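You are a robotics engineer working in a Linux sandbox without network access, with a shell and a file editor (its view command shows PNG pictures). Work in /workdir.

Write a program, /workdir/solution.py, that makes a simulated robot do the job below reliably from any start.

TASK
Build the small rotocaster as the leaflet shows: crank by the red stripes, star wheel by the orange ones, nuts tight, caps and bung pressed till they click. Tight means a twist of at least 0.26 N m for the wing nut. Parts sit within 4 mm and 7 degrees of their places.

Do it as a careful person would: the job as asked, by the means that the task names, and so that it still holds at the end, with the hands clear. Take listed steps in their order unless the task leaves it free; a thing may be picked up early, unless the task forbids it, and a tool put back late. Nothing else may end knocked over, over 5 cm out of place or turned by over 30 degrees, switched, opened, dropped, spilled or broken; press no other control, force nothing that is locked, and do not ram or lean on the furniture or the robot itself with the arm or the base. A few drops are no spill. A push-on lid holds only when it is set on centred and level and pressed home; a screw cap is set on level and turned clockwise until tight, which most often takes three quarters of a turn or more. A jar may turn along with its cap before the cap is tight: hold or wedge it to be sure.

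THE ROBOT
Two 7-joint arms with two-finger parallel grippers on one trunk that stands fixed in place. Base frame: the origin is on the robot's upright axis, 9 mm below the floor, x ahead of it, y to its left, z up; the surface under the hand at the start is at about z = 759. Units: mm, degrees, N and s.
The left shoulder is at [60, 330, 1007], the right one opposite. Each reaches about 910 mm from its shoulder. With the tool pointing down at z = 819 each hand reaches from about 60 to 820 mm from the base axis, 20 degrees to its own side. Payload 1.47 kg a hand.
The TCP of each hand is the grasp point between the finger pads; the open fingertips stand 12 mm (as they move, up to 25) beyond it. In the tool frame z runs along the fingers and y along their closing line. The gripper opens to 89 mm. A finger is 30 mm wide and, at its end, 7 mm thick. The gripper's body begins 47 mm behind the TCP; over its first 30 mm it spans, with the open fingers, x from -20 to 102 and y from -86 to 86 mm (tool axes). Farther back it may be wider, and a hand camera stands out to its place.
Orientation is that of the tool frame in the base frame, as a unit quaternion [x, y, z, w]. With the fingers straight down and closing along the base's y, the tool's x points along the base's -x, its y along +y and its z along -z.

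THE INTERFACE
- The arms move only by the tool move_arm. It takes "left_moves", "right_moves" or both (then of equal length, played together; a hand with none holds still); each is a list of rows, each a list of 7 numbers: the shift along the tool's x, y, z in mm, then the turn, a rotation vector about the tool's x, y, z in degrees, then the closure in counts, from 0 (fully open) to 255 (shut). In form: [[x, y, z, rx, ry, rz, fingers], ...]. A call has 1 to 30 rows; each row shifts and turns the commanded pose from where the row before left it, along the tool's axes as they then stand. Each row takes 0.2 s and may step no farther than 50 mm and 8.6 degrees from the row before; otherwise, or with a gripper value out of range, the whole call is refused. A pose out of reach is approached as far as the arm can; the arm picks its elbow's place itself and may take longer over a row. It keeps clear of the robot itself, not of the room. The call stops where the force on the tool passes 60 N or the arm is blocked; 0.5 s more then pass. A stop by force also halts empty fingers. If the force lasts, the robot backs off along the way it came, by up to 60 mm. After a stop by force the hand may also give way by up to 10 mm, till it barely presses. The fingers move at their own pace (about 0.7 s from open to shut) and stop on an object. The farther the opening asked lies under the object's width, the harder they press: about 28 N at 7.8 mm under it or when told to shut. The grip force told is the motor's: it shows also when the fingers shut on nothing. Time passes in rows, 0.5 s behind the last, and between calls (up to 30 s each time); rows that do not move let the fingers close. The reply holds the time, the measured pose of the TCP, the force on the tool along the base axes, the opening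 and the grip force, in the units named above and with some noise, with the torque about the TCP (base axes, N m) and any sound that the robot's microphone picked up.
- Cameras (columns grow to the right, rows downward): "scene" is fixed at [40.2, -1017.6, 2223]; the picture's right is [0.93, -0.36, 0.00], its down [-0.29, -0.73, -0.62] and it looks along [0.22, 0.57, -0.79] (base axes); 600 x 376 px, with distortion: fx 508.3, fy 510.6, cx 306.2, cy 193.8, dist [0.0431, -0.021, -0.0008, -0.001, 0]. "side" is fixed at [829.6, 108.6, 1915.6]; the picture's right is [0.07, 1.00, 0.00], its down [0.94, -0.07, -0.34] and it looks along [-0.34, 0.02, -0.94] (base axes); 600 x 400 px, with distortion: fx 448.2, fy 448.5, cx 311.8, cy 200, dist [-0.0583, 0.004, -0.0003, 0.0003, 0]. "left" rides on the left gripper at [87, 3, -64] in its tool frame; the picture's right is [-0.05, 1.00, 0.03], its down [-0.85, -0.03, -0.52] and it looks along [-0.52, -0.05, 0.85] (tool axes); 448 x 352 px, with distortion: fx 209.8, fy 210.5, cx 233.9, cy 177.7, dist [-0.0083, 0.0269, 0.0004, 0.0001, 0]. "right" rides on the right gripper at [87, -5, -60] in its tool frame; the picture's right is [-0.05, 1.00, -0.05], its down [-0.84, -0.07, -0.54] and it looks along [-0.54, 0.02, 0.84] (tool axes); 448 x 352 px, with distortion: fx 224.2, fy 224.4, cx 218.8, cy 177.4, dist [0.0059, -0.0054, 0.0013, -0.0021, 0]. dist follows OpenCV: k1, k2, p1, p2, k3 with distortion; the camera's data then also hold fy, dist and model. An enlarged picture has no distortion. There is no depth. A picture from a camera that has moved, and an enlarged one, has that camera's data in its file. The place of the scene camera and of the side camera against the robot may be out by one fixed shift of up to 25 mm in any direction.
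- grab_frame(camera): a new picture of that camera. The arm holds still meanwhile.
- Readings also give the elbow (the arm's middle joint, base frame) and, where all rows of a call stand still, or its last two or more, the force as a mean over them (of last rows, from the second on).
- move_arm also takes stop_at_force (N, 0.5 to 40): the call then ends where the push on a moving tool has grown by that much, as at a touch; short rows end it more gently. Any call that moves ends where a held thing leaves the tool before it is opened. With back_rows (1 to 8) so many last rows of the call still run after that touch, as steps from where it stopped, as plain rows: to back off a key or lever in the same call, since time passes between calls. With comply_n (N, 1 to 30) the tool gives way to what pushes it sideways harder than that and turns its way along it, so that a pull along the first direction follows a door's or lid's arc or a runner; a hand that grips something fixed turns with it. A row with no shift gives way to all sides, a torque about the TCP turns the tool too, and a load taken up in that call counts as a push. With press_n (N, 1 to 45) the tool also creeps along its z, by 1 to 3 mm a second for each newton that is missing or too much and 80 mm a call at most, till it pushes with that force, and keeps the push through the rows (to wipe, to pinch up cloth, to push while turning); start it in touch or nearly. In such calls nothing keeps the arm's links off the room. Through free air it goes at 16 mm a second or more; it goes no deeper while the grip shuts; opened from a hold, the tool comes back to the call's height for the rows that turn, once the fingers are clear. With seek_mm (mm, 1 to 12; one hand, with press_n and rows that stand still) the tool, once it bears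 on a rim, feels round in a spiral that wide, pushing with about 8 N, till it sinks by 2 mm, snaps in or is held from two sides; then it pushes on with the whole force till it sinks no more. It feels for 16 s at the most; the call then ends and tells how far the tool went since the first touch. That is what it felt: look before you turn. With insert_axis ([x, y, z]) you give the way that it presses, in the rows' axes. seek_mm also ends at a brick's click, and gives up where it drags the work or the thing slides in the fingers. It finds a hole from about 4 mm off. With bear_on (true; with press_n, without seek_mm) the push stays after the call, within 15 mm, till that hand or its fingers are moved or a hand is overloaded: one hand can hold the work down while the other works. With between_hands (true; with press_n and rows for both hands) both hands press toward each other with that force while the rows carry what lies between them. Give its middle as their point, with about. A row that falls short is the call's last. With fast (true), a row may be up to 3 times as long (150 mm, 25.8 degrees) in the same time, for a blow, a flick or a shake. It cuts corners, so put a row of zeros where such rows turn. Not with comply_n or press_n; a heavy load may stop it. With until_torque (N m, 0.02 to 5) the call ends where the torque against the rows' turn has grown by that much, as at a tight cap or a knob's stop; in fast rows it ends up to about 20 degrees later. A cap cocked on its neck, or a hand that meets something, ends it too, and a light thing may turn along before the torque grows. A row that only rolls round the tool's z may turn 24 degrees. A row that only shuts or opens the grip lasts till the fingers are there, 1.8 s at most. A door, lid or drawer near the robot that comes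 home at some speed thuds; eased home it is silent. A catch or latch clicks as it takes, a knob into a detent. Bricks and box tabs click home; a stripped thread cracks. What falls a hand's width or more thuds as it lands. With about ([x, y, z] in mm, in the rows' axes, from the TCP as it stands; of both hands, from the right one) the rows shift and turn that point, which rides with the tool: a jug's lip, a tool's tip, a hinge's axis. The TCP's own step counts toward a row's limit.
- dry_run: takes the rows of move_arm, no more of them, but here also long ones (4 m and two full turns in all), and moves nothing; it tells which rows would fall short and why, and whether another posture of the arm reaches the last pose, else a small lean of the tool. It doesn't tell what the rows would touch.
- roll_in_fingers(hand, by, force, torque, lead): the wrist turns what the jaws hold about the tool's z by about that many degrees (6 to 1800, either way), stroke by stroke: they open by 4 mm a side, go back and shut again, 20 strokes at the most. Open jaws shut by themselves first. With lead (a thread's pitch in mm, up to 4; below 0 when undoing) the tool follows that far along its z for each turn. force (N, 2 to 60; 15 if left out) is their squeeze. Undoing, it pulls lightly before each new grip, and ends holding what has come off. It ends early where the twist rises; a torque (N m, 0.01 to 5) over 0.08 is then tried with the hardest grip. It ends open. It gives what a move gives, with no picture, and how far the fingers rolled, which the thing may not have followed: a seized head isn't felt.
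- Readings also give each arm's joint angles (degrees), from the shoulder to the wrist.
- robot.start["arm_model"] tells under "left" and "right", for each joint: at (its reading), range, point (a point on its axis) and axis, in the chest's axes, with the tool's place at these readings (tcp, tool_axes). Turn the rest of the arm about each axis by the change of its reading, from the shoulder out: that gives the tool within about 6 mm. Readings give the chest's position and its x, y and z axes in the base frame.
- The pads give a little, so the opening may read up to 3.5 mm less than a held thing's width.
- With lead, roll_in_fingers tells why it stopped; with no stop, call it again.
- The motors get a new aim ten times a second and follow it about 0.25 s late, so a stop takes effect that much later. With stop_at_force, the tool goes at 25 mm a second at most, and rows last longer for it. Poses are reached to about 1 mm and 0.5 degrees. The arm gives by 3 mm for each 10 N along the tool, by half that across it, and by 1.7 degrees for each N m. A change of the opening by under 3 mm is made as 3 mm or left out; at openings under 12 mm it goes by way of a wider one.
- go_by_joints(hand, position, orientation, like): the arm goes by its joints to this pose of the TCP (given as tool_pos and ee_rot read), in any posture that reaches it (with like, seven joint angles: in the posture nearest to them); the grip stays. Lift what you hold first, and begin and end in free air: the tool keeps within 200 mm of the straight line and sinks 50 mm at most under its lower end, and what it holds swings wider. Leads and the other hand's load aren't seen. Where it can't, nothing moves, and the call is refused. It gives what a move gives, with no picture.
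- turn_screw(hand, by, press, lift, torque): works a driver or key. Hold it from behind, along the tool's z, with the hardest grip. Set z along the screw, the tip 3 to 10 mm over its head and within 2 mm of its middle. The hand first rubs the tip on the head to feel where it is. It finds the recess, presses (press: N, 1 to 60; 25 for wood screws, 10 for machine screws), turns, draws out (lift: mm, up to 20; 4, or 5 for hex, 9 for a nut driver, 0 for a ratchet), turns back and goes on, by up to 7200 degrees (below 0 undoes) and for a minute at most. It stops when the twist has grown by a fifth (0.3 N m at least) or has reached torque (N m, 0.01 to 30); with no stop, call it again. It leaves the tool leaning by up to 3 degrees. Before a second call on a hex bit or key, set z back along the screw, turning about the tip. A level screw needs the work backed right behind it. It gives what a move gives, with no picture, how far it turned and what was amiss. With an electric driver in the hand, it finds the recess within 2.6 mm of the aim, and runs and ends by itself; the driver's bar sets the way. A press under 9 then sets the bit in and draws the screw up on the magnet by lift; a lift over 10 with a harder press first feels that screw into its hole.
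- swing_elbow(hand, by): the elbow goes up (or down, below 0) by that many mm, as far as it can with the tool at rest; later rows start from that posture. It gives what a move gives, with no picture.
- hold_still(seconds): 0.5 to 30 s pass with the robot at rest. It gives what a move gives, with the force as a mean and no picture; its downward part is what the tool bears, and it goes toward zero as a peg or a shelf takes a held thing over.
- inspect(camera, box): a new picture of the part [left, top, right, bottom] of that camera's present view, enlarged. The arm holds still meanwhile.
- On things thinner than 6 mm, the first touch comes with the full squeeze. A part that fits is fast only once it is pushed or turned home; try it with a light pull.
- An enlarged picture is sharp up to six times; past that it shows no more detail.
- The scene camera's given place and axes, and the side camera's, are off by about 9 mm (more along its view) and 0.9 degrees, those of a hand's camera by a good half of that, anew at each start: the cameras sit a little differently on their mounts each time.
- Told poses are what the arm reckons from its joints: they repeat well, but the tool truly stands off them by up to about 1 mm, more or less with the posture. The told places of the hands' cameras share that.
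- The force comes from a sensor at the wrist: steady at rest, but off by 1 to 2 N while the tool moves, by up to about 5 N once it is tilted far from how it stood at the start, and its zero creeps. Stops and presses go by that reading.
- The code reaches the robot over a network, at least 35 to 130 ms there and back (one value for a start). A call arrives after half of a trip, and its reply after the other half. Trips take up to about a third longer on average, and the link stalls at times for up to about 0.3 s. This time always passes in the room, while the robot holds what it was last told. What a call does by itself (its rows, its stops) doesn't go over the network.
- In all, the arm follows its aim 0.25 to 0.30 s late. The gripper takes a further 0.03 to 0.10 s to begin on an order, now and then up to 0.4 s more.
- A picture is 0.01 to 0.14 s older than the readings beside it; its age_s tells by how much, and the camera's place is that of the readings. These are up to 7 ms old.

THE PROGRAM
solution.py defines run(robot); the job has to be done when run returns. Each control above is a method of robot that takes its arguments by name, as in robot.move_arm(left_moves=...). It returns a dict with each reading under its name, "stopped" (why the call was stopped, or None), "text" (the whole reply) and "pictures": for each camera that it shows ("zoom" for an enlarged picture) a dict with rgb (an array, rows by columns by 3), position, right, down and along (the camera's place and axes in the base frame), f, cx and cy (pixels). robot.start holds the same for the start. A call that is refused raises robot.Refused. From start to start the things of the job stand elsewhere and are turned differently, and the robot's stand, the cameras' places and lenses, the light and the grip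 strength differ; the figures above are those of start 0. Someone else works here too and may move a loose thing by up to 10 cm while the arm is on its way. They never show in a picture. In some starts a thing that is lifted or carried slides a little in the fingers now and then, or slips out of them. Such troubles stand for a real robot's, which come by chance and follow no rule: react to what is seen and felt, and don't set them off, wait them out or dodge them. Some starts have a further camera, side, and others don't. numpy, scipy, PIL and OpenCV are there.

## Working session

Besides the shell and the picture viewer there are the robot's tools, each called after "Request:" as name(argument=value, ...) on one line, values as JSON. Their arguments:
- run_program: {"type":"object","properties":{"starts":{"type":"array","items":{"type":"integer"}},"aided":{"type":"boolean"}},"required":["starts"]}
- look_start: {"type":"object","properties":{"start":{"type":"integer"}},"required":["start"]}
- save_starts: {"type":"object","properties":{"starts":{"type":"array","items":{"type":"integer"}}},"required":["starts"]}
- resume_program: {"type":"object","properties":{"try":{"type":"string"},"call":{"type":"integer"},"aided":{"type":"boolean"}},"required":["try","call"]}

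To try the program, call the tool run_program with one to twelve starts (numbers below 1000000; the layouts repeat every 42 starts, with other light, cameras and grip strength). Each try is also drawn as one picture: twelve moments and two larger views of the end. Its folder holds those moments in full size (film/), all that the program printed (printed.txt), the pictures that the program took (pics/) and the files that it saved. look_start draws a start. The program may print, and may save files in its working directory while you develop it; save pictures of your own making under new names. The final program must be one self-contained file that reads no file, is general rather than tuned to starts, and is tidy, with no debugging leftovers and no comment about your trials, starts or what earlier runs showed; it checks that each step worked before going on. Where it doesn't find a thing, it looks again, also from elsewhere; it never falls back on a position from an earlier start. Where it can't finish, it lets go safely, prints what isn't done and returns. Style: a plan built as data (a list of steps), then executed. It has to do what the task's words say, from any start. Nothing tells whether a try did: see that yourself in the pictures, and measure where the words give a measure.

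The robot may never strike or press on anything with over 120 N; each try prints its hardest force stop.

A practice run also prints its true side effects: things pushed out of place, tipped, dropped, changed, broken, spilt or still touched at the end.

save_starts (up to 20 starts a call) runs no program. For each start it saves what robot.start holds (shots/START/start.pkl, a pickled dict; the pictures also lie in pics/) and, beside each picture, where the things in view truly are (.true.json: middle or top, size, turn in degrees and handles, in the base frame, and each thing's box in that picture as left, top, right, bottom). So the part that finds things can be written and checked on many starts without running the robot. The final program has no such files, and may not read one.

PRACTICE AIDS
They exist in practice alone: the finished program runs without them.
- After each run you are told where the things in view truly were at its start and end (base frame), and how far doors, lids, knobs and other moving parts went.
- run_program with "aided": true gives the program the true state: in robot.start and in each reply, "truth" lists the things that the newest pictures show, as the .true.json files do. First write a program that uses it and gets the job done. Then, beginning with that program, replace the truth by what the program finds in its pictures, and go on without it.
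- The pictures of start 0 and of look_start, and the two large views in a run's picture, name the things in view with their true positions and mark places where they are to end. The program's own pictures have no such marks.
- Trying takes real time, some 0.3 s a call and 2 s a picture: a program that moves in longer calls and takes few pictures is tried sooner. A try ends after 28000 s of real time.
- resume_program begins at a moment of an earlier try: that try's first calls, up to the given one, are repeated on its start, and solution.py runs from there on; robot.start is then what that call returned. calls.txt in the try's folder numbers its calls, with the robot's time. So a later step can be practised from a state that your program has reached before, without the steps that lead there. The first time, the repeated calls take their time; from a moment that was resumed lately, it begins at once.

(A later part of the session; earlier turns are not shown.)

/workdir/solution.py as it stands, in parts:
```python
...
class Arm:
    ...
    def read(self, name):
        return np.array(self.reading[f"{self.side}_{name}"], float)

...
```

```bash
cd /workdir; cat src/h_handling.py
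```

```text
# ---------------------------------------------------------------------------
# Taking, carrying and putting in
# ---------------------------------------------------------------------------

PLAUSIBLE, SEEN, CLEARLY_SEEN = 0.25, 0.5, 0.7
OVERSHOOT = 8  # a part that goes this far beyond its place has missed it
AXLE_PLAY = 5  # a part that is pushed farther than this beyond its place on an axle slides the whole board
LIGHT_PULL = 1.5  # N
EASY_REACH, EASY_COST, DRAG = 600, 20, 55
HOOK_GAP, RUN_UP, HAUL = 80, 80, 44  # the hand's opening, its level way in and its pull, for drawing the board nearer
LOOK_ALIKES = {"lower mould": "upper mould"}
# Where a part is tried, one after the other: mm along the line of sight and across it.
PECKS = [(0, 0), (0, 0), (1, 0), (-1, 0), (0, 0.9), (0, -0.9), (2, 0), (-2, 0), (1, 1), (-1, -1), (1, -1), (-1, 1)]


def sight(bench, arm, thing, spread, slack):
    """Fits a thing to a fresh close picture; returns its pose and how well the picture bears that out."""
    view = arm.look(np.vstack([thing.corners + offset for offset in slack * np.array([X, -X, Y, -Y])]), 1.1)
    screens = bench.screens(thing)
    if thing in bench.placed.values():
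        in_view = len(visible_edges(view, thing.shape, thing.pose, screens)[0]) > 20
    else:
        in_view = view.shows(view.project([thing.middle]), 20).any()
    if not in_view:
        return thing.pose, SEEN
    T = fit(thing.shape, thing.pose, [view], spread, screens, slack)
    score = support(thing.shape, T, [view], screens)
    for twin in bench.named(LOOK_ALIKES.get(thing.name)) if not thing.host else ():
        if support(twin.shape, T, [view], screens) > max(score, SEEN):
            T, twin.pose = twin.pose, T
            return T, CLEARLY_SEEN
    return T, max(score, 1.35 * merit(thing.shape, T, [view], screens))


def fit_in_hand(bench, arm, view, starts=()):
    """Finds how the load sits between the pads; False if it can't be made out.

    Where it no longer sits as it did, the starts, each a (slide down, swing) pair, are tried as well.
    """
    thing, tool, screens = arm.load, view.carrier, bench.screens(arm.load)
    pads = tool @ pose(Z * (tip_reach(arm.gap) - 6))
    thing.pose = tool @ arm.hold
    within, plain = inverse(pads) @ thing.pose, exposure(view, thing.shape, thing.pose, screens)

    def trial(slide, swing, spread, slack):
        T = nudged(pads, [0, 0, -slide, *tool[:3, 1] * swing]) @ within
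        T = fit(thing.shape, T, [view], spread, screens, slack, tool[:3, :3], pads[:3, 3])
        moved, borne = twist_between(pads, T @ inverse(within)), support(thing.shape, T, [view], screens)
        oddness = (0.03 * (max(moved[2], 0) + np.log1p(np.linalg.norm(moved[:3]))) + 0.003 * np.linalg.norm(moved[3:])
                   + 0.004 * slack + 0.3 * max(plain - exposure(view, thing.shape, T, screens), 0))
        hidden = concealed(view, thing.shape, T, screens)
        accounted = (0.7 * explained(view, thing.shape, T, hidden)
                     + 0.3 * explained(view, thing.shape, T, hidden, thing.pose))
        return (borne * accounted ** 0.5 - oddness if borne > SEEN else -1), T

    trials = [trial(0, 0, [0.8, 0.5, 0.4, 0.2, 0.5, 0.2], 2)]
    for slide, swing in starts:
        if max(score for score, _ in trials) < (0.85 if slide < 10 and not swing else 0.7):
            trials.append(trial(slide, swing, [0.9 + slide / 8, 0.5, 2.5, 0.4, 4.5, 0.4], 6.5))
        if max(score for score, _ in trials) < 0.6 and slide < 10:
            trials.append(trial(slide, swing, [1.5, 1, 2.5, 3, 4.5, 2], 8))
    score, T = max(trials, key=lambda entry: entry[0])
    if score > PLAUSIBLE:
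        thing.pose, arm.hold = T, inverse(tool) @ T
    return score > PLAUSIBLE


def check_hold(bench, arm):
    corners = carry(arm.tool @ arm.hold, arm.load.shape.vertices)
    view = arm.look(np.vstack([corners, corners - 15 * Z]), 1.3)
    return fit_in_hand(bench, arm, view, itertools.product(range(0, 45, 5), (0, -12, 12, -25, 25)))


def opening(bench, T, width):
    """The widest useful gap with which the hand has room on its way down to T."""
    obstacles = bench.obstacles()

    def worth(gap):
        room = min(obstacles.clearance(shifted(T, Z * up), gap) for up in (0, 15, 35))
        return room + 0.01 * gap if room > 0.5 else -gap

    return max((min(width + extra, FULL_GAP) for extra in (20, 14, 9, 6)), key=worth)


def withdraw(bench, arm):
    arm.move(shifted(arm.aim, Z * 20), stride=8)
    arm.move(arm.within_reach(shifted(arm.aim, Z * 20)), bench.over(arm, arm.aim, 35))


def take(bench, thing, transfer):
    """Grips a thing; False if it turns out to lie so that the transfer must be planned anew."""
    arm, grasp = transfer.arm, transfer.start @ inverse(transfer.hold)
    bench.venture = [grasp]
    arm.set_gap(transfer.width + 30)
    bench.travel(arm, bench.over(arm, grasp, 50))
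    T, score = sight(bench, arm, thing, on_table(4), 7)
    if score < (SEEN if thing.examined else CLEARLY_SEEN):
        if score > 0.8 * SEEN and not thing.examined and examine(bench, thing) > CREDIBLE:
            return False
        thing.astray = True
        raise Trouble(f"the {thing.name} isn't where it was")
    moved = np.abs(carry(T, thing.shape.vertices) - thing.corners).max()
    grasp, thing.pose = T @ inverse(thing.pose) @ grasp, T
    if moved > 6 or bench.obstacles(thing).clearance(grasp, min(transfer.width + 6, FULL_GAP)) < 0.3:
        return False
    arm.set_gap(opening(bench, grasp, transfer.width))
    fingertips = carry(grasp, box_corners(hand_boxes(transfer.width)[:2]))[:, 2].min()
    arm.settle(shifted(grasp, Z * (thing.corners[:, 2].max() + 8 - fingertips)), Z * 20, -Z)
    arm.tare()
    if arm.advance(-Z, arm.aim[2, 3] - grasp[2, 3], 5, 3):
        if arm.tool[2, 3] - grasp[2, 3] > 2.5:
            raise Trouble(f"the fingers met something on their way round the {thing.name}")
        arm.move(shifted(arm.aim, Z * (1 + tip_reach(transfer.width) - tip_reach(arm.gap))))
    arm.grip(0)
    if not max(transfer.width - 4.5, 1.5) < arm.gap < transfer.width + 2:
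        thing.astray, thing.examined = arm.gap < 1.5, False
        arm.grip(opening(bench, arm.tool, max(arm.gap, transfer.width)))
        raise Trouble(f"the fingers missed the {thing.name}")
    arm.hold = shifted(transfer.hold, carry(inverse(arm.tool), grasp[:3, 3]) * [1, 0, 1])
    arm.load, arm.held_gap = thing, arm.gap
    bench.venture = [transfer.goal @ inverse(transfer.hold)]
    return True


def touch(bench, thing, poses):
    """Sets the shut fingers down on a thing, in the easiest of these tool poses; returns that arm."""
    arm, T = easiest(bench, poses, 0, thing)
    arm.set_gap(0)
    bench.travel(arm, bench.over(arm, T, 20))
    arm.grip(0)
    arm.settle(shifted(T, Z * 8), Z * 20, -Z)
    arm.tare()
    arm.advance(-Z, 13, 4, 1.5)
    return arm


def drag_free(bench, thing):
    """Drags a part with the fingertips away from whatever it lies too close to, and to where it can be taken."""
    skin, planner = carry(thing.pose, thing.shape.skin), Planner(bench, thing)
    obstacles = planner.obstacles

    def awkwardness(shift):
        T = shifted(thing.pose, shift)
        transfer = planner.transfer([T], [T])
        crowding = sum(np.exp(-other.shape.outside(carry(inverse(other.pose), skin + shift * share)) / 15)
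                       for other in obstacles.things for share in (0.25, 0.5, 1))
        stretch = min(abs(np.linalg.norm((T[:3, 3] - arm.shoulder)[:2]) - HANDY) for arm in bench.arms)
        return 40 * crowding + stretch / 10 + (transfer.cost if transfer else MOST_COST)

    shift = min((turn(Z * a) @ X * DRAG for a in range(0, 360, 20)), key=awkwardness)
    top = min(skin, key=lambda point: np.linalg.norm(point - thing.middle) - 10 * point[2])
    poses = fingertips_on(thing, top, range(-60, 61, 15))
    arm = touch(bench, thing, [T for T in poses if obstacles.clearance(shifted(T, shift), 0) > 1])
    arm.press(-Z, 4, [shifted(arm.aim, shift)])
    thing.pose = shifted(thing.pose, shift)
    arm.ease(-Z)


def draw_out(arm, way, depth):
    """Draws the load back out of its place, unless a light pull shows that it is fast there."""
    start = arm.aim
    arm.move(shifted(start, -4 * way), stride=2)
    arm.load.fast = arm.force @ way > LIGHT_PULL
    arm.move(start if arm.load.fast else shifted(start, -way * (depth + 5)), stride=4)


def let_go(bench, arm):
    """Opens and withdraws the hand, and makes sure that its load has neither come along nor fallen."""
    thing, arm.load, arm.heard = arm.load, None, ""
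    thing.pose, thing.examined = arm.tool @ arm.hold, False
    gap = opening(bench, arm.tool, arm.gap + 1)
    arm.grip(gap)
    withdraw(bench, arm)
    if all(arm.grip(0) > 1.5 for _ in range(2)):
        arm.load, arm.held_gap = thing, arm.gap
    thing.astray = not arm.load and "thud" in arm.heard
    if arm.load or thing.astray:
        bench.unbuild(thing)
        raise Trouble(f"the {thing.name} didn't stay where it was let go")
    arm.grip(gap)


def set_down(bench, arm, T):
    """Sets the load down on the table, in the pose T or below it."""
    thing = arm.load
    bench.travel(arm, bench.over(arm, T @ inverse(arm.hold), 25, SLIDE))
    sure = check_hold(bench, arm)
    poised = shifted(T @ inverse(arm.hold), Z * 6)
    arm.move(bench.over(arm, poised, 15))
    arm.advance(-Z, arm.aim[2, 3] - poised[2, 3], 3)
    arm.advance(-Z, HOP + 12, 2.5, 1.2)
    let_go(bench, arm)
    thing.pose = shifted(T, (thing.pose - T)[:3, 3] * [1, 1, 0])
    thing.pose[2, 3] += bench.table - thing.corners[:, 2].min()
    thing.astray = not sure


def put_aside(bench, arm):
    """Sets the load down at a free spot, however it sits in the hand."""
    thing, kind, seat = arm.load, KINDS[arm.load.name], inverse(arm.hold)
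    planner, spots = Planner(bench, thing), free_spots(bench, thing)
    for hop, up in itertools.product((HOP, 3 * HOP), kind.ups + kind.odd_ups):
        poses = [shifted(U, Z * hop) for T in lying(thing, spots, up) for U in alike(thing, T)]
        cost, T = planner.best_end(arm, np.reshape(poses, (-1, 4, 4)), seat, seat, arm.gap, 0 * Z, MOST_COST)
        if cost < np.inf:
            return set_down(bench, arm, T)
    raise Trouble(f"there is no room to set the {thing.name} down")


def arrival_for(bench, step):
    back = bench.placed[step.host].pose[:3, :3] @ step.way * [-1, -1, 0] * (step.depth + 8) * (step.way[2] == 0)
    return Arrival(back, step.part == "wing nut")


def next_transfer(bench, step, parts):
    """That one of the parts which is easiest to bring to its place, its next transfer, and whether that is its last."""
    planners = [planner for planner in (Planner(bench, part) for part in parts) if planner.pick_up()]
    goal, arrival, route, thing = goal_of(bench, step), arrival_for(bench, step), [], None
    for find, good_enough in ((Planner.direct, 0), (Planner.relayed, 30)):
        for planner in planners if route_cost(route) > good_enough else ():
            better = find(planner, goal, arrival, route_cost(route))
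            route, thing = (better, planner.thing) if better else (route, thing)
    if route:
        return thing, route[0], len(route) == 1
    for worst, planner in itertools.product((MOST_COST / 2, MOST_COST), planners):
        first = planner.detour(goal, arrival, worst)
        if first:
            return planner.thing, first, False
    return None, None, False


def goal_of(bench, step):
    return bench.placed[step.host].pose @ bench.sized(step.at)


def parts_at(bench, step):
    """The parts that were put in at the step's place."""
    return [part for part in bench.named(step.part)
            if part.place is not None and np.linalg.norm((part.pose - goal_of(bench, step))[:3, 3]) < 25]


def misfits_at(bench, step):
    return [part for part in parts_at(bench, step) if not part.host]


def fetch(bench, step):
    """Gets the step's part into a hand, gripped so that it can be put in; returns that transfer."""
    host = bench.placed[step.host]
    for _ in range(8):
        loose, misfits = [part for part in bench.named(step.part) if not part.host], misfits_at(bench, step)
        thing, transfer, last = next_transfer(bench, step, misfits or loose)
        if not transfer:
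            for part in misfits or loose:
                part.astray = True
                if part.examined and not misfits and part.corners[:, 2].min() < bench.table + 30:
                    drag_free(bench, part)
            raise Trouble(f"no {step.part} lies so that it can be taken")
        arm = transfer.arm
        if take(bench, thing, transfer):
            if misfits and step.finish != "set":
                draw_out(arm, host.pose[:3, :3] @ step.way, step.depth)
            if not thing.fast:
                arm.move(shifted(arm.aim, Z * 30), stride=10)
            if thing.fast or last:
                return transfer
            set_down(bench, arm, transfer.goal)
            bench.shun_venture()
            if not lies_as_usual(thing):
                thing.astray = examine(bench, thing) < CREDIBLE
    raise Trouble(f"no good grip on the {step.part} was found")


def find_host(bench, arm, host):
    """Finds just where the host stands; a poor sighting will do only if the whole build was looked at lately."""
    board, start = bench.placed["board"], arm.aim
    wary, board.examined = not board.examined, False
    least = SEEN * (1.15 if wary else 0.8)
    T, score = sight(bench, arm, host, on_table(3, 1), 8)
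    if score < least:
        arm.move(bench.over(arm, shifted(start, start[:3, 0] * 35), 55))
        T, score = max((T, score), sight(bench, arm, host, on_table(3, 1), 8), key=lambda entry: entry[1])
        arm.move(start)
    if score >= least:
        bench.shift(host, T)
    displaced = host.host and (np.abs(offset_from_place(host, host.host.pose)) > np.repeat([6, 3], 3)).any()
    if score < least or wary and displaced:
        bench.doubted = True
        raise Trouble(f"the {host.name} isn't where it was")


def beyond_reach(bench, step):
    """Whether the step's place is so far off that no hand holds the part there with ease."""
    goal = goal_of(bench, step)
    planner = Planner(bench, Thing(step.part, bench.shape(step.part), goal), *bench.loose(), *parts_at(bench, step))
    return (all(np.linalg.norm((goal[:3, 3] - arm.shoulder)[:2]) > EASY_REACH for arm in bench.arms)
            and not planner.transfer([goal], [goal], arrival_for(bench, step), EASY_COST))


def move_aside(bench, thing):
    """Takes a loose part to a roomy place on the table."""
    planner = Planner(bench, thing)
    stops = sum(planner.stops(), [])
    transfer = stops and planner.transfer([thing.pose], stops)
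    if transfer and take(bench, thing, transfer):
        transfer.arm.move(shifted(transfer.arm.aim, Z * 30), stride=10)
        set_down(bench, transfer.arm, transfer.goal)


def as_built(bench, steps):
    """A copy of the bench as it will stand after these steps."""
    later, used = copy.copy(bench), {step.part for step in steps}
    later.things, later.placed = ([thing for thing in bench.things if thing.host or thing.name not in used],
                                  {**bench.placed})
    for step in steps:
        if step.label not in later.placed:
            later.placed[step.label] = later.add(step.part, goal_of(later, step))
    return later


def clear_site(bench, plan):
    """Moves aside the parts that would be much harder to get at once the build stands beside them."""
    for thing in bench.loose():
        earlier = list(itertools.takewhile(lambda step: step.part != thing.name, plan))
        for _ in range(3):
            now = Planner(bench, thing).pick_up()
            if not now or Planner(as_built(bench, earlier), thing).pick_up(now.cost + RELAY_COST / 2):
                break
            move_aside(bench, thing)


def hooks(bench, end):
    """Tool poses that have one finger behind the socket at this end of the board, and room to pull."""
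    loose = Obstacles([thing for thing in bench.present(bench.placed["board"]) if not thing.host], bench.table)
    for side, lean in itertools.product((1, -1), (56, 60)):
        R = turn(-Z * 90 * side) @ tool_axes(0, -Y * lean)
        tips = np.array([111.3, 32 * side, 25]) * bench.scale + [HOOK_GAP / 2 - 5, 0, 17]
        T = end @ pose(tips - R[:, 2] * tip_reach(HOOK_GAP), R)
        if loose.clearance(shifted(T, end[:3, 0] * HAUL), HOOK_GAP) > 2:
            yield T


def draw_nearer(bench):
    """Slides the board lengthwise toward the robot, with all that is built on it."""
    board = bench.placed["board"]
    end = board.pose @ pose(R=turn(Z * 180 * (board.pose[0, 0] > 0)))
    hauled = inverse(shifted(board.pose, end[:3, 0] * HAUL))
    for thing in bench.loose():
        if board.shape.outside(carry(hauled, thing.corners)) < 12:
            move_aside(bench, thing)
    arm, T = easiest(bench, hooks(bench, end), HOOK_GAP, run_up=RUN_UP)
    way, back, seat = end[:3, 0], level_back(T, RUN_UP), inverse(board.pose) @ T
    arm.set_gap(HOOK_GAP)
    bench.travel(arm, bench.over(arm, shifted(T, back), 40))
    find_host(bench, arm, board)
    start = shifted(board.pose @ seat, back)
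    arm.settle(start, Z * 15, unit(back))
    if arm.advance(-unit(back), RUN_UP, 5):
        arm.move(start, stride=10)
        raise Trouble("the finger met something on its way behind the socket")
    hooked, bench.doubted = arm.aim, True
    arm.advance(way, HAUL, 30)
    gone = (arm.aim - hooked)[:3, 3] - 6 * way
    bench.shift(board, shifted(board.pose, gone))
    arm.move(shifted(hooked, gone), shifted(start, gone), stride=8)


def host_in(bench, views, host, place):
    """The host's pose as the views show it, truest near this place within it."""
    tilt = np.clip(12 / host.shape.radius, 0.05, 0.3)
    return fit(host.shape, host.pose, views, [1, 1, 0.5, tilt, tilt, 0.3], bench.screens(host), 3,
               pivot=(host.pose @ place)[:3, 3])


def line_up(bench, arm, step, place, starts):
    """Looks at the load and its host together; returns the tool pose that puts the one in its place.

    A long slide in the fingers is believed only if a view of the whole load shows it too.
    """
    host, skin, hold = bench.placed[step.host], arm.load.shape.skin, arm.hold
    ahead = carry(place, skin) @ step.way
    leading = skin[ahead > ahead.max() - 28]
    mouth = carry(host.pose @ shifted(place, -step.way * step.depth), leading)
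    around = mouth.mean(0) + 25 * np.vstack([np.eye(3), -np.eye(3)])
    view = arm.look(np.vstack([carry(arm.tool @ arm.hold, leading), mouth, around]), 1.5)
    if not fit_in_hand(bench, arm, view, starts) and starts:
        raise Trouble(f"the {arm.load.name} has shifted in the fingers")
    if starts and np.linalg.norm((arm.hold - hold)[:3, 3]) > 3.5:
        slid, arm.hold = arm.hold, hold
        if not (check_hold(bench, arm) and fit_in_hand(bench, arm, view)):
            arm.hold = slid
    return host_in(bench, [view], host, place) @ place @ inverse(arm.hold)


def feel_in(arm, home, way, force):
    """Eases the load along `way` toward the tool pose `home`; returns how far short of that it ends."""
    def short():
        return (home - arm.tool)[:3, 3] @ way

    before = np.inf
    for _ in range(8):
        touched = arm.advance(way, max(short(), -1) + 3, 3, 1.5)
        before = min(before, short())
        if touched or way[2] > -0.5:
            arm.press(way, force)
            if before - short() < 0.6 or short() < 0.5:
                break
            before = short()
        elif short() < -OVERSHOOT:
            break
        arm.ease(way)
    return short()


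def sweep(arm):
    """Moves a cap to and fro, so that its legs push an axle that lies on a prong back into the fork."""
    start = shifted(arm.aim, Z * 1.5)
    arm.move(start, stride=2)
    for side in (1, -1):
        arm.advance(side * arm.load.pose[:3, 0], 10, 4, 1.5)
        arm.move(start, stride=2)


def insert(bench, step, transfer):
    """Brings the load into its place, and keeps hold of it; returns that place, within the host."""
    arm, host, thing = transfer.arm, bench.placed[step.host], transfer.arm.load
    place, depth, finish = inverse(host.pose) @ transfer.goal, step.depth * bench.scale, FINISHES[step.finish]
    proud = max(finish.proud, min(depth / 4, 3.5))

    def poised():
        return host.pose @ shifted(place, -step.way * (depth + 5)) @ inverse(arm.hold)

    bench.travel(arm, bench.over(arm, poised(), 25, SLIDE))
    if not check_hold(bench, arm):
        raise Trouble(f"the {thing.name} can't be made out in the hand")
    find_host(bench, arm, host)
    way, home = host.pose[:3, :3] @ step.way, host.pose @ place @ inverse(arm.hold)
    if arm.posture(poised()) is None or bench.obstacles(thing).clearance(shifted(home, Z), arm.gap) < 0.1:
        raise Trouble(f"the {thing.name} has shifted too far in the fingers")
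    arm.move(bench.over(arm, poised(), 15))
    arm.move(shifted(poised(), Z * (arm.aim - poised())[2, 3]))
    if all(arm.advance(-Z, (arm.aim - poised())[2, 3], 4) for _ in range(2)):
        raise Trouble(f"the {thing.name} met something on its way down")
    for hand in bench.arms:
        hand.heard = ""
    arm.tare()
    for count, (along, across) in enumerate(PECKS):
        home = line_up(bench, arm, step, place, [(0, 0), (5, 0)])
        aside = unit(np.cross(way, thing.middle - (arm.tool @ arm.mount)[:3, 3]))
        home = shifted(home, along * np.cross(aside, way) + across * aside)
        arm.settle(shifted(home, -way * (depth + 3)), arm.hold[:3, 3], way)
        short = feel_in(arm, home, way, finish.nudge)
        if step.way[2] == 0 and short < -AXLE_PLAY and arm.force @ way < -2:
            board, slid, short = bench.placed["board"], -way * (short + AXLE_PLAY), -AXLE_PLAY
            bench.shift(board, shifted(board.pose, slid))
        if short > -OVERSHOOT:
            arm.ease(way)
        if -OVERSHOOT < short < proud:
            miss = twist_between(line_up(bench, arm, step, place, []) @ arm.hold, thing.pose)
            if -miss[:3] @ way < proud + 1.5:
                return place
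        if step.finish == "click" and short > depth - 1.5 and count % 4 == 2:
            sweep(arm)
        arm.move(shifted(arm.aim, -way * (depth + 8 - min(short, depth))), stride=4)
        if short < -OVERSHOOT:
            break
    bench.doubted = True
    raise Trouble(f"the {thing.name} won't go in")


def put_in(bench, step):
    transfer = fetch(bench, step)
    thing = transfer.arm.load
    if not thing.fast:
        thing.place = insert(bench, step, transfer)
    thing.host, bench.placed[step.label] = bench.placed[step.host], thing
```

```bash
cd /workdir; python3 - <<'E'
p='src/a_geometry.py'; t=open(p).read()
doc='''"""Builds the small rotocaster from its kit.

The hand cameras find the parts by fitting their shapes to the pictures, and read the caps' colours off
the leaflet. make_plan then lists the steps as data; each is carried out by sight and touch, and checked.
"""

'''
if not t.startswith('"""'): open(p,'w').write(doc+t)
E
python3 dev/build.py && python3 -c "import solution" && head -12 solution.py; tail -5 solution.py; cp solution.py /tmp/solution_057.py; rm -rf /tmp/src_057; cp -r src /tmp/src_057; md5sum solution.py; df -h /workdir | tail -1; free -g; ls STOP 2>&1
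```

```text
"""Builds the small rotocaster from its kit.

The hand cameras find the parts by fitting their shapes to the pictures, and read the caps' colours off
the leaflet. make_plan then lists the steps as data; each is carried out by sight and touch, and checked.
"""

import collections
import contextlib
import copy
import functools
import itertools

        print("Not done: nothing is built.")
    elif undone:
        print("Not done: " + ", ".join(dict.fromkeys(step.label for step in undone)))
    else:
        print("The rotocaster is built.")
dae02811ddc409a843ecc6fa854d2dfc  solution.py
/dev/vda        252G   20G   62G  25% /
               total        used        free      shared  buff/cache   available
Mem:               3           0           3           0           0           3
Swap:              0           0           0
ls: cannot access 'STOP': No such file or directory
```

Request:
run_program(starts=[504,505,506,507,508,509,510,511,512,513])

```text
start 504: the program ran to its end; ended at 1844 s after 1194 calls; force stops 0; side effects: none; picture: runs/057_start504/film.png
truly, at the start (base frame, mm): caster base board middle [487.0, 142.0, 779.0], turned -163.0 degrees; upright middle [715.0, -181.0, 833.0], turned 174.0 degrees; frame rest middle [454.0, 519.0, 815.0], turned 126.0 degrees; upright middle [709.0, -237.0, 833.0], turned 174.0 degrees; frame rest middle [395.0, 604.0, 815.0], turned -104.0 degrees; striker peg middle [780.0, -297.0, 781.0], turned -173.0 degrees; outer frame middle [644.0, 541.0, 772.0], turned 58.0 degrees; inner frame middle [340.0, 314.0, 791.0], turned -84.0 degrees; star wheel middle [648.0, -293.0, 779.0], turned 78.0 degrees; crank middle [611.0, -45.0, 768.0], turned 119.0 degrees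; lower mould half middle [496.0, -390.0, 772.0], turned -109.0 degrees; upper mould half middle [368.0, -430.0, 770.0], turned 12.0 degrees; clamp batten middle [496.0, -263.0, 764.0], turned 114.0 degrees; blue bearing cap middle [560.0, -330.0, 769.0], turned -82.0 degrees; blue bearing cap middle [602.0, -143.0, 766.0], turned 155.0 degrees; black bearing cap middle [647.0, -409.0, 766.0], turned -29.0 degrees
truly, at the end (base frame, mm): caster base board middle [487.0, 142.0, 779.0], turned -163.0 degrees; upright middle [603.0, 177.0, 834.0], turned 107.0 degrees; frame rest middle [469.0, 203.0, 823.0], turned -163.0 degrees; upright middle [371.0, 107.0, 834.0], turned -73.0 degrees; frame rest middle [505.0, 81.0, 823.0], turned 17.0 degrees; striker peg middle [467.0, 135.0, 788.0], turned -153.0 degrees; outer frame middle [478.0, 140.0, 891.0], turned -163.0 degrees; inner frame middle [484.0, 152.0, 910.0], turned -163.0 degrees; star wheel middle [460.0, 231.0, 895.0], turned 17.0 degrees; crank middle [329.0, 120.0, 893.0], turned -163.0 degrees; lower mould half middle [487.0, 142.0, 896.0], turned 17.0 degrees; upper mould half middle [487.0, 142.0, 915.0], turned 16.0 degrees; clamp batten middle [487.0, 143.0, 929.0], turned -163.0 degrees; blue bearing cap middle [371.0, 107.0, 902.0], turned 107.0 degrees; blue bearing cap middle [603.0, 177.0, 902.0], turned 105.0 degrees; black bearing cap middle [509.0, 73.0, 902.0], turned -164.0 degrees
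lower mould: the fingers missed the lower mould
bung: the bung doesn't sit in its place
The rotocaster is built.

start 505: the program ran to its end; ended at 1787 s after 1088 calls; force stops 0; side effects: none; picture: runs/057_start505/film.png
truly, at the start (base frame, mm): caster base board middle [493.0, 49.0, 780.0], turned -176.0 degrees; upright middle [761.0, -223.0, 842.0], turned 167.0 degrees; frame rest middle [283.0, 529.0, 821.0], turned -141.0 degrees; upright middle [747.0, -286.0, 842.0], turned 167.0 degrees; frame rest middle [384.0, 608.0, 821.0], turned 81.0 degrees; striker peg middle [276.0, -259.0, 782.0], turned -90.0 degrees; outer frame middle [629.0, 454.0, 772.0], turned -178.0 degrees; inner frame middle [355.0, 375.0, 794.0], turned 16.0 degrees; star wheel middle [733.0, -350.0, 800.0], turned 77.0 degrees; crank middle [433.0, -187.0, 767.0], turned -134.0 degrees; lower mould half middle [478.0, -514.0, 772.0], turned 158.0 degrees; upper mould half middle [659.0, -547.0, 769.0], turned 8.0 degrees; clamp batten middle [371.0, -364.0, 763.0], turned -169.0 degrees; black bearing cap middle [562.0, -234.0, 768.0], turned -59.0 degrees; black bearing cap middle [335.0, -277.0, 765.0], turned 166.0 degrees; blue bearing cap middle [627.0, -267.0, 765.0], turned -7.0 degrees
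truly, at the end (base frame, mm): caster base board middle [494.0, 49.0, 780.0], turned -176.0 degrees; upright middle [633.0, 57.0, 843.0], turned -86.0 degrees; frame rest middle [499.0, -24.0, 831.0], turned -176.0 degrees; upright middle [354.0, 40.0, 843.0], turned -87.0 degrees; frame rest middle [489.0, 122.0, 831.0], turned 4.0 degrees; striker peg middle [470.0, 47.0, 790.0], turned 31.0 degrees; outer frame middle [484.0, 48.0, 910.0], turned -177.0 degrees; inner frame middle [495.0, 59.0, 932.0], turned -177.0 degrees; star wheel middle [489.0, 154.0, 913.0], turned -177.0 degrees; crank middle [311.0, 67.0, 911.0], turned -177.0 degrees; lower mould half middle [495.0, 48.0, 915.0], turned -177.0 degrees; upper mould half middle [495.0, 48.0, 936.0], turned -177.0 degrees; clamp batten middle [495.0, 48.0, 954.0], turned -177.0 degrees; black bearing cap middle [354.0, 40.0, 922.0], turned -87.0 degrees; black bearing cap middle [633.0, 57.0, 922.0], turned 94.0 degrees; blue bearing cap middle [490.0, 133.0, 922.0], turned -176.0 degrees
The rotocaster is built.

start 506: the program ran to its end; ended at 1646 s after 1096 calls; force stops 0; side effects: none; picture: runs/057_start506/film.png
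truly, at the start (base frame, mm): caster base board middle [466.0, 22.0, 764.0], turned 92.0 degrees; upright middle [751.0, -202.0, 820.0], turned -159.0 degrees; frame rest middle [308.0, 505.0, 801.0], turned 170.0 degrees; upright middle [772.0, -257.0, 820.0], turned -159.0 degrees; frame rest middle [416.0, 527.0, 801.0], turned 121.0 degrees; striker peg middle [650.0, -103.0, 766.0], turned -72.0 degrees; outer frame middle [744.0, 536.0, 757.0], turned -80.0 degrees; inner frame middle [502.0, 320.0, 777.0], turned 171.0 degrees; star wheel middle [731.0, -369.0, 750.0], turned 72.0 degrees; crank middle [737.0, -90.0, 752.0], turned -155.0 degrees; lower mould half middle [401.0, -424.0, 756.0], turned -59.0 degrees; upper mould half middle [528.0, -381.0, 754.0], turned 3.0 degrees; clamp batten middle [536.0, -539.0, 748.0], turned -164.0 degrees; blue bearing cap middle [624.0, -292.0, 750.0], turned 6.0 degrees; blue bearing cap middle [525.0, -232.0, 750.0], turned 125.0 degrees; black bearing cap middle [592.0, -193.0, 753.0], turned -59.0 degrees
truly, at the end (base frame, mm): caster base board middle [467.0, 22.0, 764.0], turned 92.0 degrees; upright middle [463.0, 150.0, 821.0], turned -179.0 degrees; frame rest middle [400.0, 21.0, 810.0], turned 92.0 degrees; upright middle [470.0, -106.0, 821.0], turned -179.0 degrees; frame rest middle [534.0, 24.0, 810.0], turned 92.0 degrees; striker peg middle [466.0, 43.0, 773.0], turned 23.0 degrees; outer frame middle [467.0, 33.0, 882.0], turned 92.0 degrees; inner frame middle [478.0, 23.0, 902.0], turned 91.0 degrees; star wheel middle [565.0, 25.0, 886.0], turned -149.0 degrees; crank middle [488.0, 191.0, 884.0], turned 91.0 degrees; lower mould half middle [468.0, 24.0, 887.0], turned -89.0 degrees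; upper mould half middle [468.0, 24.0, 907.0], turned 91.0 degrees; clamp batten middle [468.0, 22.0, 922.0], turned -89.0 degrees; blue bearing cap middle [470.0, -106.0, 893.0], turned -178.0 degrees; blue bearing cap middle [463.0, 150.0, 893.0], turned 2.0 degrees; black bearing cap middle [544.0, 25.0, 893.0], turned -88.0 degrees
The rotocaster is built.

start 507: the program ran to its end; ended at 1878 s after 1145 calls; force stops 0; side effects: none; picture: runs/057_start507/film.png
truly, at the start (base frame, mm): caster base board middle [459.0, 39.0, 764.0], turned -7.0 degrees; upright middle [691.0, -285.0, 818.0], turned 175.0 degrees; frame rest middle [305.0, 370.0, 799.0], turned -97.0 degrees; upright middle [685.0, -341.0, 818.0], turned 175.0 degrees; frame rest middle [455.0, 379.0, 799.0], turned 126.0 degrees; striker peg middle [536.0, -431.0, 766.0], turned 38.0 degrees; outer frame middle [700.0, 437.0, 757.0], turned 63.0 degrees; inner frame middle [464.0, 249.0, 776.0], turned 85.0 degrees; star wheel middle [771.0, -408.0, 764.0], turned 103.0 degrees; crank middle [489.0, -181.0, 752.0], turned 95.0 degrees; lower mould half middle [380.0, -652.0, 757.0], turned 37.0 degrees; upper mould half middle [721.0, -121.0, 754.0], turned -43.0 degrees; clamp batten middle [480.0, -285.0, 749.0], turned -98.0 degrees; black bearing cap middle [396.0, -306.0, 751.0], turned 133.0 degrees; black bearing cap middle [553.0, -369.0, 751.0], turned 22.0 degrees; blue bearing cap middle [605.0, -403.0, 753.0], turned -93.0 degrees
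truly, at the end (base frame, mm): caster base board middle [459.0, 39.0, 764.0], turned -7.0 degrees; upright middle [339.0, 53.0, 819.0], turned -97.0 degrees; frame rest middle [467.0, 102.0, 808.0], turned 173.0 degrees; upright middle [580.0, 25.0, 819.0], turned 83.0 degrees; frame rest middle [452.0, -24.0, 808.0], turned -7.0 degrees; striker peg middle [479.0, 36.0, 772.0], turned 0.0 degrees; outer frame middle [468.0, 38.0, 876.0], turned -6.0 degrees; inner frame middle [457.0, 30.0, 895.0], turned -6.0 degrees; star wheel middle [448.0, -52.0, 880.0], turned -7.0 degrees; crank middle [613.0, -4.0, 878.0], turned -6.0 degrees; lower mould half middle [458.0, 40.0, 881.0], turned -7.0 degrees; upper mould half middle [459.0, 40.0, 899.0], turned 173.0 degrees; clamp batten middle [459.0, 40.0, 914.0], turned 173.0 degrees; black bearing cap middle [339.0, 53.0, 887.0], turned 83.0 degrees; black bearing cap middle [580.0, 25.0, 887.0], turned 83.0 degrees; blue bearing cap middle [450.0, -33.0, 887.0], turned -6.0 degrees
red-side upright's cap: the black cap isn't where it was
The rotocaster is built.

start 508: the program ran to its end; ended at 1903 s after 1230 calls; force stops 0; side effects: none; picture: runs/057_start508/film.png
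truly, at the start (base frame, mm): caster base board middle [530.0, 176.0, 776.0], turned -177.0 degrees; upright middle [733.0, -143.0, 832.0], turned -169.0 degrees; frame rest middle [372.0, 546.0, 813.0], turned -62.0 degrees; upright middle [744.0, -200.0, 832.0], turned -169.0 degrees; frame rest middle [392.0, 630.0, 813.0], turned -41.0 degrees; striker peg middle [831.0, -396.0, 778.0], turned 99.0 degrees; outer frame middle [794.0, 514.0, 769.0], turned -67.0 degrees; inner frame middle [401.0, 373.0, 789.0], turned -88.0 degrees; star wheel middle [646.0, -322.0, 776.0], turned 107.0 degrees; crank middle [442.0, -497.0, 764.0], turned 144.0 degrees; lower mould half middle [751.0, -38.0, 768.0], turned -21.0 degrees; upper mould half middle [402.0, -307.0, 766.0], turned 131.0 degrees; clamp batten middle [462.0, -114.0, 760.0], turned 53.0 degrees; blue bearing cap middle [358.0, -115.0, 762.0], turned -105.0 degrees; blue bearing cap middle [467.0, -212.0, 762.0], turned -138.0 degrees; black bearing cap middle [651.0, -62.0, 762.0], turned 137.0 degrees
truly, at the end (base frame, mm): caster base board middle [530.0, 176.0, 776.0], turned -177.0 degrees; upright middle [657.0, 183.0, 833.0], turned -87.0 degrees; frame rest middle [534.0, 110.0, 822.0], turned 3.0 degrees; upright middle [403.0, 168.0, 833.0], turned -87.0 degrees; frame rest middle [527.0, 242.0, 822.0], turned 3.0 degrees; striker peg middle [509.0, 174.0, 785.0], turned 71.0 degrees; outer frame middle [520.0, 175.0, 893.0], turned -177.0 degrees; inner frame middle [530.0, 186.0, 913.0], turned -177.0 degrees; star wheel middle [525.0, 272.0, 897.0], turned 3.0 degrees; crank middle [364.0, 192.0, 895.0], turned -177.0 degrees; lower mould half middle [530.0, 176.0, 898.0], turned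 3.0 degrees; upper mould half middle [530.0, 176.0, 917.0], turned -177.0 degrees; clamp batten middle [530.0, 175.0, 933.0], turned -178.0 degrees; blue bearing cap middle [657.0, 183.0, 904.0], turned -87.0 degrees; blue bearing cap middle [403.0, 168.0, 904.0], turned 94.0 degrees; black bearing cap middle [526.0, 252.0, 904.0], turned 4.0 degrees
star wheel: the star wheel won't go in
The rotocaster is built.

start 509: the program ran to its end; ended at 1816 s after 1160 calls; force stops 1, the hardest at 60 N; side effects: none; picture: runs/057_start509/film.png
truly, at the start (base frame, mm): caster base board middle [527.0, 69.0, 774.0], turned -103.0 degrees; upright middle [705.0, -199.0, 830.0], turned -178.0 degrees; frame rest middle [360.0, 587.0, 811.0], turned 93.0 degrees; upright middle [708.0, -257.0, 830.0], turned -178.0 degrees; frame rest middle [462.0, 592.0, 811.0], turned 164.0 degrees; striker peg middle [467.0, -423.0, 776.0], turned -9.0 degrees; outer frame middle [763.0, 518.0, 767.0], turned 110.0 degrees; inner frame middle [377.0, 336.0, 787.0], turned -126.0 degrees; star wheel middle [710.0, -316.0, 792.0], turned 92.0 degrees; crank middle [290.0, -422.0, 762.0], turned -116.0 degrees; lower mould half middle [358.0, -497.0, 766.0], turned -64.0 degrees; upper mould half middle [521.0, -328.0, 764.0], turned 61.0 degrees; clamp batten middle [333.0, -306.0, 758.0], turned -1.0 degrees; blue bearing cap middle [430.0, -280.0, 760.0], turned 109.0 degrees; blue bearing cap middle [340.0, -120.0, 760.0], turned 102.0 degrees; black bearing cap middle [476.0, -216.0, 760.0], turned -51.0 degrees
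truly, at the end (base frame, mm): caster base board middle [528.0, 69.0, 774.0], turned -103.0 degrees; upright middle [557.0, 191.0, 831.0], turned 167.0 degrees; frame rest middle [463.0, 84.0, 819.0], turned -103.0 degrees; upright middle [498.0, -54.0, 831.0], turned 167.0 degrees; frame rest middle [592.0, 54.0, 819.0], turned -103.0 degrees; striker peg middle [523.0, 48.0, 783.0], turned -138.0 degrees; outer frame middle [526.0, 60.0, 890.0], turned -103.0 degrees; inner frame middle [519.0, 72.0, 910.0], turned -104.0 degrees; star wheel middle [436.0, 92.0, 894.0], turned 77.0 degrees; crank middle [465.0, -84.0, 892.0], turned -104.0 degrees; lower mould half middle [530.0, 70.0, 896.0], turned 76.0 degrees; upper mould half middle [530.0, 70.0, 914.0], turned -104.0 degrees; clamp batten middle [529.0, 70.0, 930.0], turned -103.0 degrees; blue bearing cap middle [498.0, -54.0, 901.0], turned 166.0 degrees; blue bearing cap middle [557.0, 191.0, 901.0], turned -13.0 degrees; black bearing cap middle [602.0, 52.0, 901.0], turned 77.0 degrees
batten: the batten has slipped out of the fingers
The rotocaster is built.

start 510: the program ran to its end; ended at 1828 s after 1114 calls; force stops 0; side effects: none; picture: runs/057_start510/film.png
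truly, at the start (base frame, mm): caster base board middle [427.0, 23.0, 774.0], turned 143.0 degrees; upright middle [657.0, -279.0, 834.0], turned 170.0 degrees; frame rest middle [407.0, 639.0, 813.0], turned -172.0 degrees; upright middle [646.0, -341.0, 834.0], turned 168.0 degrees; frame rest middle [335.0, 516.0, 813.0], turned -43.0 degrees; striker peg middle [360.0, -455.0, 776.0], turned -124.0 degrees; outer frame middle [703.0, 408.0, 766.0], turned -13.0 degrees; inner frame middle [359.0, 357.0, 787.0], turned 78.0 degrees; star wheel middle [635.0, -404.0, 793.0], turned 80.0 degrees; crank middle [281.0, -580.0, 761.0], turned 119.0 degrees; lower mould half middle [726.0, -545.0, 766.0], turned -138.0 degrees; upper mould half middle [478.0, -562.0, 763.0], turned -50.0 degrees; clamp batten middle [326.0, -212.0, 757.0], turned -170.0 degrees; black bearing cap middle [492.0, -248.0, 759.0], turned -176.0 degrees; black bearing cap middle [549.0, -324.0, 759.0], turned -98.0 degrees; blue bearing cap middle [444.0, -348.0, 759.0], turned -166.0 degrees
truly, at the end (base frame, mm): caster base board middle [427.0, 23.0, 774.0], turned 143.0 degrees; upright middle [535.0, -59.0, 835.0], turned -127.0 degrees; frame rest middle [384.0, -33.0, 823.0], turned 143.0 degrees; upright middle [319.0, 105.0, 835.0], turned -127.0 degrees; frame rest middle [471.0, 80.0, 823.0], turned -37.0 degrees; striker peg middle [409.0, 37.0, 783.0], turned 23.0 degrees; outer frame middle [419.0, 29.0, 900.0], turned 143.0 degrees; inner frame middle [433.0, 30.0, 921.0], turned 143.0 degrees; star wheel middle [489.0, 104.0, 903.0], turned 143.0 degrees; crank middle [302.0, 152.0, 902.0], turned 143.0 degrees; lower mould half middle [427.0, 21.0, 905.0], turned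 143.0 degrees; upper mould half middle [427.0, 21.0, 926.0], turned 143.0 degrees; clamp batten middle [427.0, 21.0, 942.0], turned 143.0 degrees; black bearing cap middle [535.0, -59.0, 911.0], turned -127.0 degrees; black bearing cap middle [319.0, 105.0, 911.0], turned -127.0 degrees; blue bearing cap middle [378.0, -42.0, 911.0], turned 143.0 degrees
lower mould: the lower mould has slipped out of the fingers
second wing nut: the wing nut has slipped out of the fingers
The rotocaster is built.

start 511: the program ran to its end; ended at 2079 s after 1270 calls; force stops 0; side effects: none; picture: runs/057_start511/film.png
truly, at the start (base frame, mm): caster base board middle [583.0, 183.0, 763.0], turned 11.0 degrees; upright middle [666.0, -42.0, 817.0], turned -160.0 degrees; frame rest middle [352.0, 672.0, 799.0], turned 1.0 degrees; upright middle [685.0, -95.0, 817.0], turned -160.0 degrees; frame rest middle [355.0, 301.0, 799.0], turned 0.0 degrees; striker peg middle [587.0, 49.0, 765.0], turned 47.0 degrees; outer frame middle [553.0, 626.0, 756.0], turned -86.0 degrees; inner frame middle [347.0, 456.0, 776.0], turned 98.0 degrees; star wheel middle [704.0, -149.0, 780.0], turned 110.0 degrees; crank middle [525.0, -408.0, 752.0], turned 66.0 degrees; lower mould half middle [380.0, -44.0, 756.0], turned -153.0 degrees; upper mould half middle [475.0, -118.0, 754.0], turned 6.0 degrees; clamp batten middle [421.0, -251.0, 748.0], turned -118.0 degrees; blue bearing cap middle [534.0, -4.0, 750.0], turned -162.0 degrees; blue bearing cap middle [602.0, -224.0, 750.0], turned 61.0 degrees; black bearing cap middle [334.0, -155.0, 750.0], turned 30.0 degrees
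truly, at the end (base frame, mm): caster base board middle [583.0, 183.0, 763.0], turned 11.0 degrees; upright middle [703.0, 206.0, 818.0], turned 101.0 degrees; frame rest middle [595.0, 121.0, 807.0], turned 11.0 degrees; upright middle [463.0, 160.0, 818.0], turned -79.0 degrees; frame rest middle [571.0, 246.0, 807.0], turned 11.0 degrees; striker peg middle [603.0, 188.0, 772.0], turned 63.0 degrees; outer frame middle [593.0, 186.0, 876.0], turned 11.0 degrees; inner frame middle [585.0, 175.0, 895.0], turned 11.0 degrees; star wheel middle [600.0, 93.0, 880.0], turned -169.0 degrees; crank middle [745.0, 189.0, 878.0], turned 11.0 degrees; lower mould half middle [583.0, 184.0, 881.0], turned -169.0 degrees; upper mould half middle [582.0, 184.0, 900.0], turned 10.0 degrees; clamp batten middle [582.0, 184.0, 915.0], turned -170.0 degrees; blue bearing cap middle [703.0, 206.0, 887.0], turned 101.0 degrees; blue bearing cap middle [463.0, 160.0, 887.0], turned 100.0 degrees; black bearing cap middle [597.0, 112.0, 887.0], turned -170.0 degrees
bung: the bung doesn't sit in its place
The rotocaster is built.

start 512: the program ran to its end; ended at 1867 s after 1212 calls; force stops 0; side effects: none; picture: runs/057_start512/film.png
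truly, at the start (base frame, mm): caster base board middle [577.0, -51.0, 775.0], turned -87.0 degrees; upright middle [688.0, -293.0, 831.0], turned -8.0 degrees; frame rest middle [445.0, 487.0, 811.0], turned 121.0 degrees; upright middle [679.0, -351.0, 831.0], turned 172.0 degrees; frame rest middle [531.0, 494.0, 811.0], turned -54.0 degrees; striker peg middle [315.0, -382.0, 777.0], turned -37.0 degrees; outer frame middle [796.0, 229.0, 767.0], turned 177.0 degrees; inner frame middle [446.0, 308.0, 787.0], turned 62.0 degrees; star wheel middle [730.0, -436.0, 775.0], turned 94.0 degrees; crank middle [472.0, -444.0, 762.0], turned -120.0 degrees; lower mould half middle [492.0, -590.0, 767.0], turned 80.0 degrees; upper mould half middle [299.0, -526.0, 764.0], turned -51.0 degrees; clamp batten middle [353.0, -9.0, 758.0], turned -104.0 degrees; blue bearing cap middle [430.0, -248.0, 760.0], turned -11.0 degrees; blue bearing cap middle [491.0, -511.0, 760.0], turned -140.0 degrees; black bearing cap middle [509.0, -361.0, 760.0], turned 100.0 degrees
truly, at the end (base frame, mm): caster base board middle [577.0, -51.0, 775.0], turned -87.0 degrees; upright middle [584.0, -177.0, 831.0], turned 3.0 degrees; frame rest middle [512.0, -54.0, 820.0], turned -87.0 degrees; upright middle [572.0, 76.0, 831.0], turned -177.0 degrees; frame rest middle [644.0, -47.0, 820.0], turned -87.0 degrees; striker peg middle [578.0, -73.0, 783.0], turned -154.0 degrees; outer frame middle [578.0, -60.0, 892.0], turned -87.0 degrees; inner frame middle [569.0, -50.0, 912.0], turned -87.0 degrees; star wheel middle [482.0, -54.0, 895.0], turned -87.0 degrees; crank middle [560.0, -216.0, 894.0], turned -87.0 degrees; lower mould half middle [579.0, -49.0, 897.0], turned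 -87.0 degrees; upper mould half middle [579.0, -49.0, 916.0], turned -87.0 degrees; clamp batten middle [579.0, -49.0, 931.0], turned 93.0 degrees; blue bearing cap middle [572.0, 76.0, 903.0], turned 3.0 degrees; blue bearing cap middle [584.0, -177.0, 903.0], turned -177.0 degrees; black bearing cap middle [654.0, -46.0, 903.0], turned 92.0 degrees
orange-side rest: the rest has slipped out of the fingers
plain-side rest: the rest has shifted too far in the fingers
plain-side rest: the rest isn't where it was
The rotocaster is built.

start 513: the program ran to its end; ended at 1847 s after 1148 calls; force stops 0; side effects: none; picture: runs/057_start513/film.png
truly, at the start (base frame, mm): caster base board middle [404.0, 158.0, 778.0], turned -174.0 degrees; upright middle [676.0, -188.0, 837.0], turned -155.0 degrees; frame rest middle [576.0, 640.0, 817.0], turned 35.0 degrees; upright middle [703.0, -244.0, 837.0], turned -155.0 degrees; frame rest middle [321.0, 618.0, 817.0], turned 162.0 degrees; striker peg middle [269.0, -451.0, 780.0], turned 120.0 degrees; outer frame middle [677.0, 491.0, 770.0], turned 1.0 degrees; inner frame middle [324.0, 414.0, 791.0], turned -92.0 degrees; star wheel middle [730.0, -301.0, 796.0], turned 115.0 degrees; crank middle [511.0, -62.0, 765.0], turned 124.0 degrees; lower mould half middle [402.0, -454.0, 769.0], turned -75.0 degrees; upper mould half middle [437.0, -113.0, 767.0], turned 82.0 degrees; clamp batten middle [272.0, -280.0, 760.0], turned -99.0 degrees; blue bearing cap middle [393.0, -187.0, 763.0], turned -14.0 degrees; blue bearing cap middle [521.0, -172.0, 763.0], turned -58.0 degrees; black bearing cap middle [555.0, -497.0, 763.0], turned 164.0 degrees
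truly, at the end (base frame, mm): caster base board middle [404.0, 158.0, 778.0], turned -174.0 degrees; upright middle [270.0, 144.0, 838.0], turned -84.0 degrees; frame rest middle [397.0, 228.0, 826.0], turned 6.0 degrees; upright middle [538.0, 173.0, 838.0], turned -84.0 degrees; frame rest middle [412.0, 89.0, 826.0], turned -174.0 degrees; striker peg middle [382.0, 156.0, 787.0], turned -52.0 degrees; outer frame middle [395.0, 158.0, 902.0], turned -174.0 degrees; inner frame middle [405.0, 169.0, 923.0], turned -174.0 degrees; star wheel middle [395.0, 260.0, 906.0], turned -174.0 degrees; crank middle [227.0, 168.0, 904.0], turned -174.0 degrees; lower mould half middle [406.0, 157.0, 908.0], turned 6.0 degrees; upper mould half middle [407.0, 158.0, 928.0], turned -174.0 degrees; clamp batten middle [406.0, 158.0, 944.0], turned 6.0 degrees; blue bearing cap middle [538.0, 173.0, 914.0], turned -82.0 degrees; blue bearing cap middle [270.0, 144.0, 914.0], turned 95.0 degrees; black bearing cap middle [397.0, 239.0, 914.0], turned 6.0 degrees
The rotocaster is built.
```

```bash
cd /workdir; ls runs/057_start504; ls runs/057_start504/film; ls runs/057_start504/pics | tail -22; cat runs/057_start504/printed.txt; tail -5 runs/057_start504/calls.txt | cut -c1-300; grep -c snap runs/057_start504/calls.txt
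```

```text
calls.txt
film
film.png
pics
printed.txt
solution.py
00_0s.png
01_65s.png
02_115s.png
03_187s.png
04_292s.png
05_453s.png
06_634s.png
07_873s.png
08_1079s.png
09_1329s.png
10_1556s.png
11_1844s.png
851_zoom.json
851_zoom.png
856_zoom.json
856_zoom.png
858_zoom.json
858_zoom.png
861_zoom.json
861_zoom.png
865_zoom.json
865_zoom.png
875_zoom.json
875_zoom.png
888_zoom.json
888_zoom.png
899_zoom.json
899_zoom.png
900_zoom.json
900_zoom.png
904_zoom.json
904_zoom.png
914_zoom.json
914_zoom.png
lower mould: the fingers missed the lower mould
bung: the bung doesn't sit in its place
The rotocaster is built.
1186 1838.0 s go_by_joints
1187 1838.0 s inspect
1188 1839.6 s move_arm
1189 1840.8 s move_arm
1190 1843.8 s go_by_joints
0
```

```bash
cd /workdir/dev; cat > ends.py <<'E'
import sys,glob,cv2,numpy as np,re,os
run=sys.argv[1]; starts=sys.argv[2:]
rows=[]
for s in starts:
    fs=sorted(glob.glob(f'/workdir/runs/{run}_start{s}/pics/*.png'),key=lambda f:int(os.path.basename(f).split('_')[0]))
    ims=[]
    for f in [fs[-7],fs[-6],fs[-5],fs[-3],fs[-1]]:
        im=cv2.imread(f)[::-1,::-1]; im=cv2.resize(im,(320,252),interpolation=cv2.INTER_AREA).copy()
        cv2.putText(im,f'{s} {os.path.basename(f)[:-4]}',(3,14),0,.45,(0,255,255),1); ims.append(im)
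    rows.append(np.hstack(ims))
cv2.imwrite(f'/tmp/ends_{starts[0]}.png',np.vstack(rows))
E
python3 ends.py 057 504 505 506 507 508; python3 ends.py 057 509 510 511 512 513
```

```text
(no output)
```

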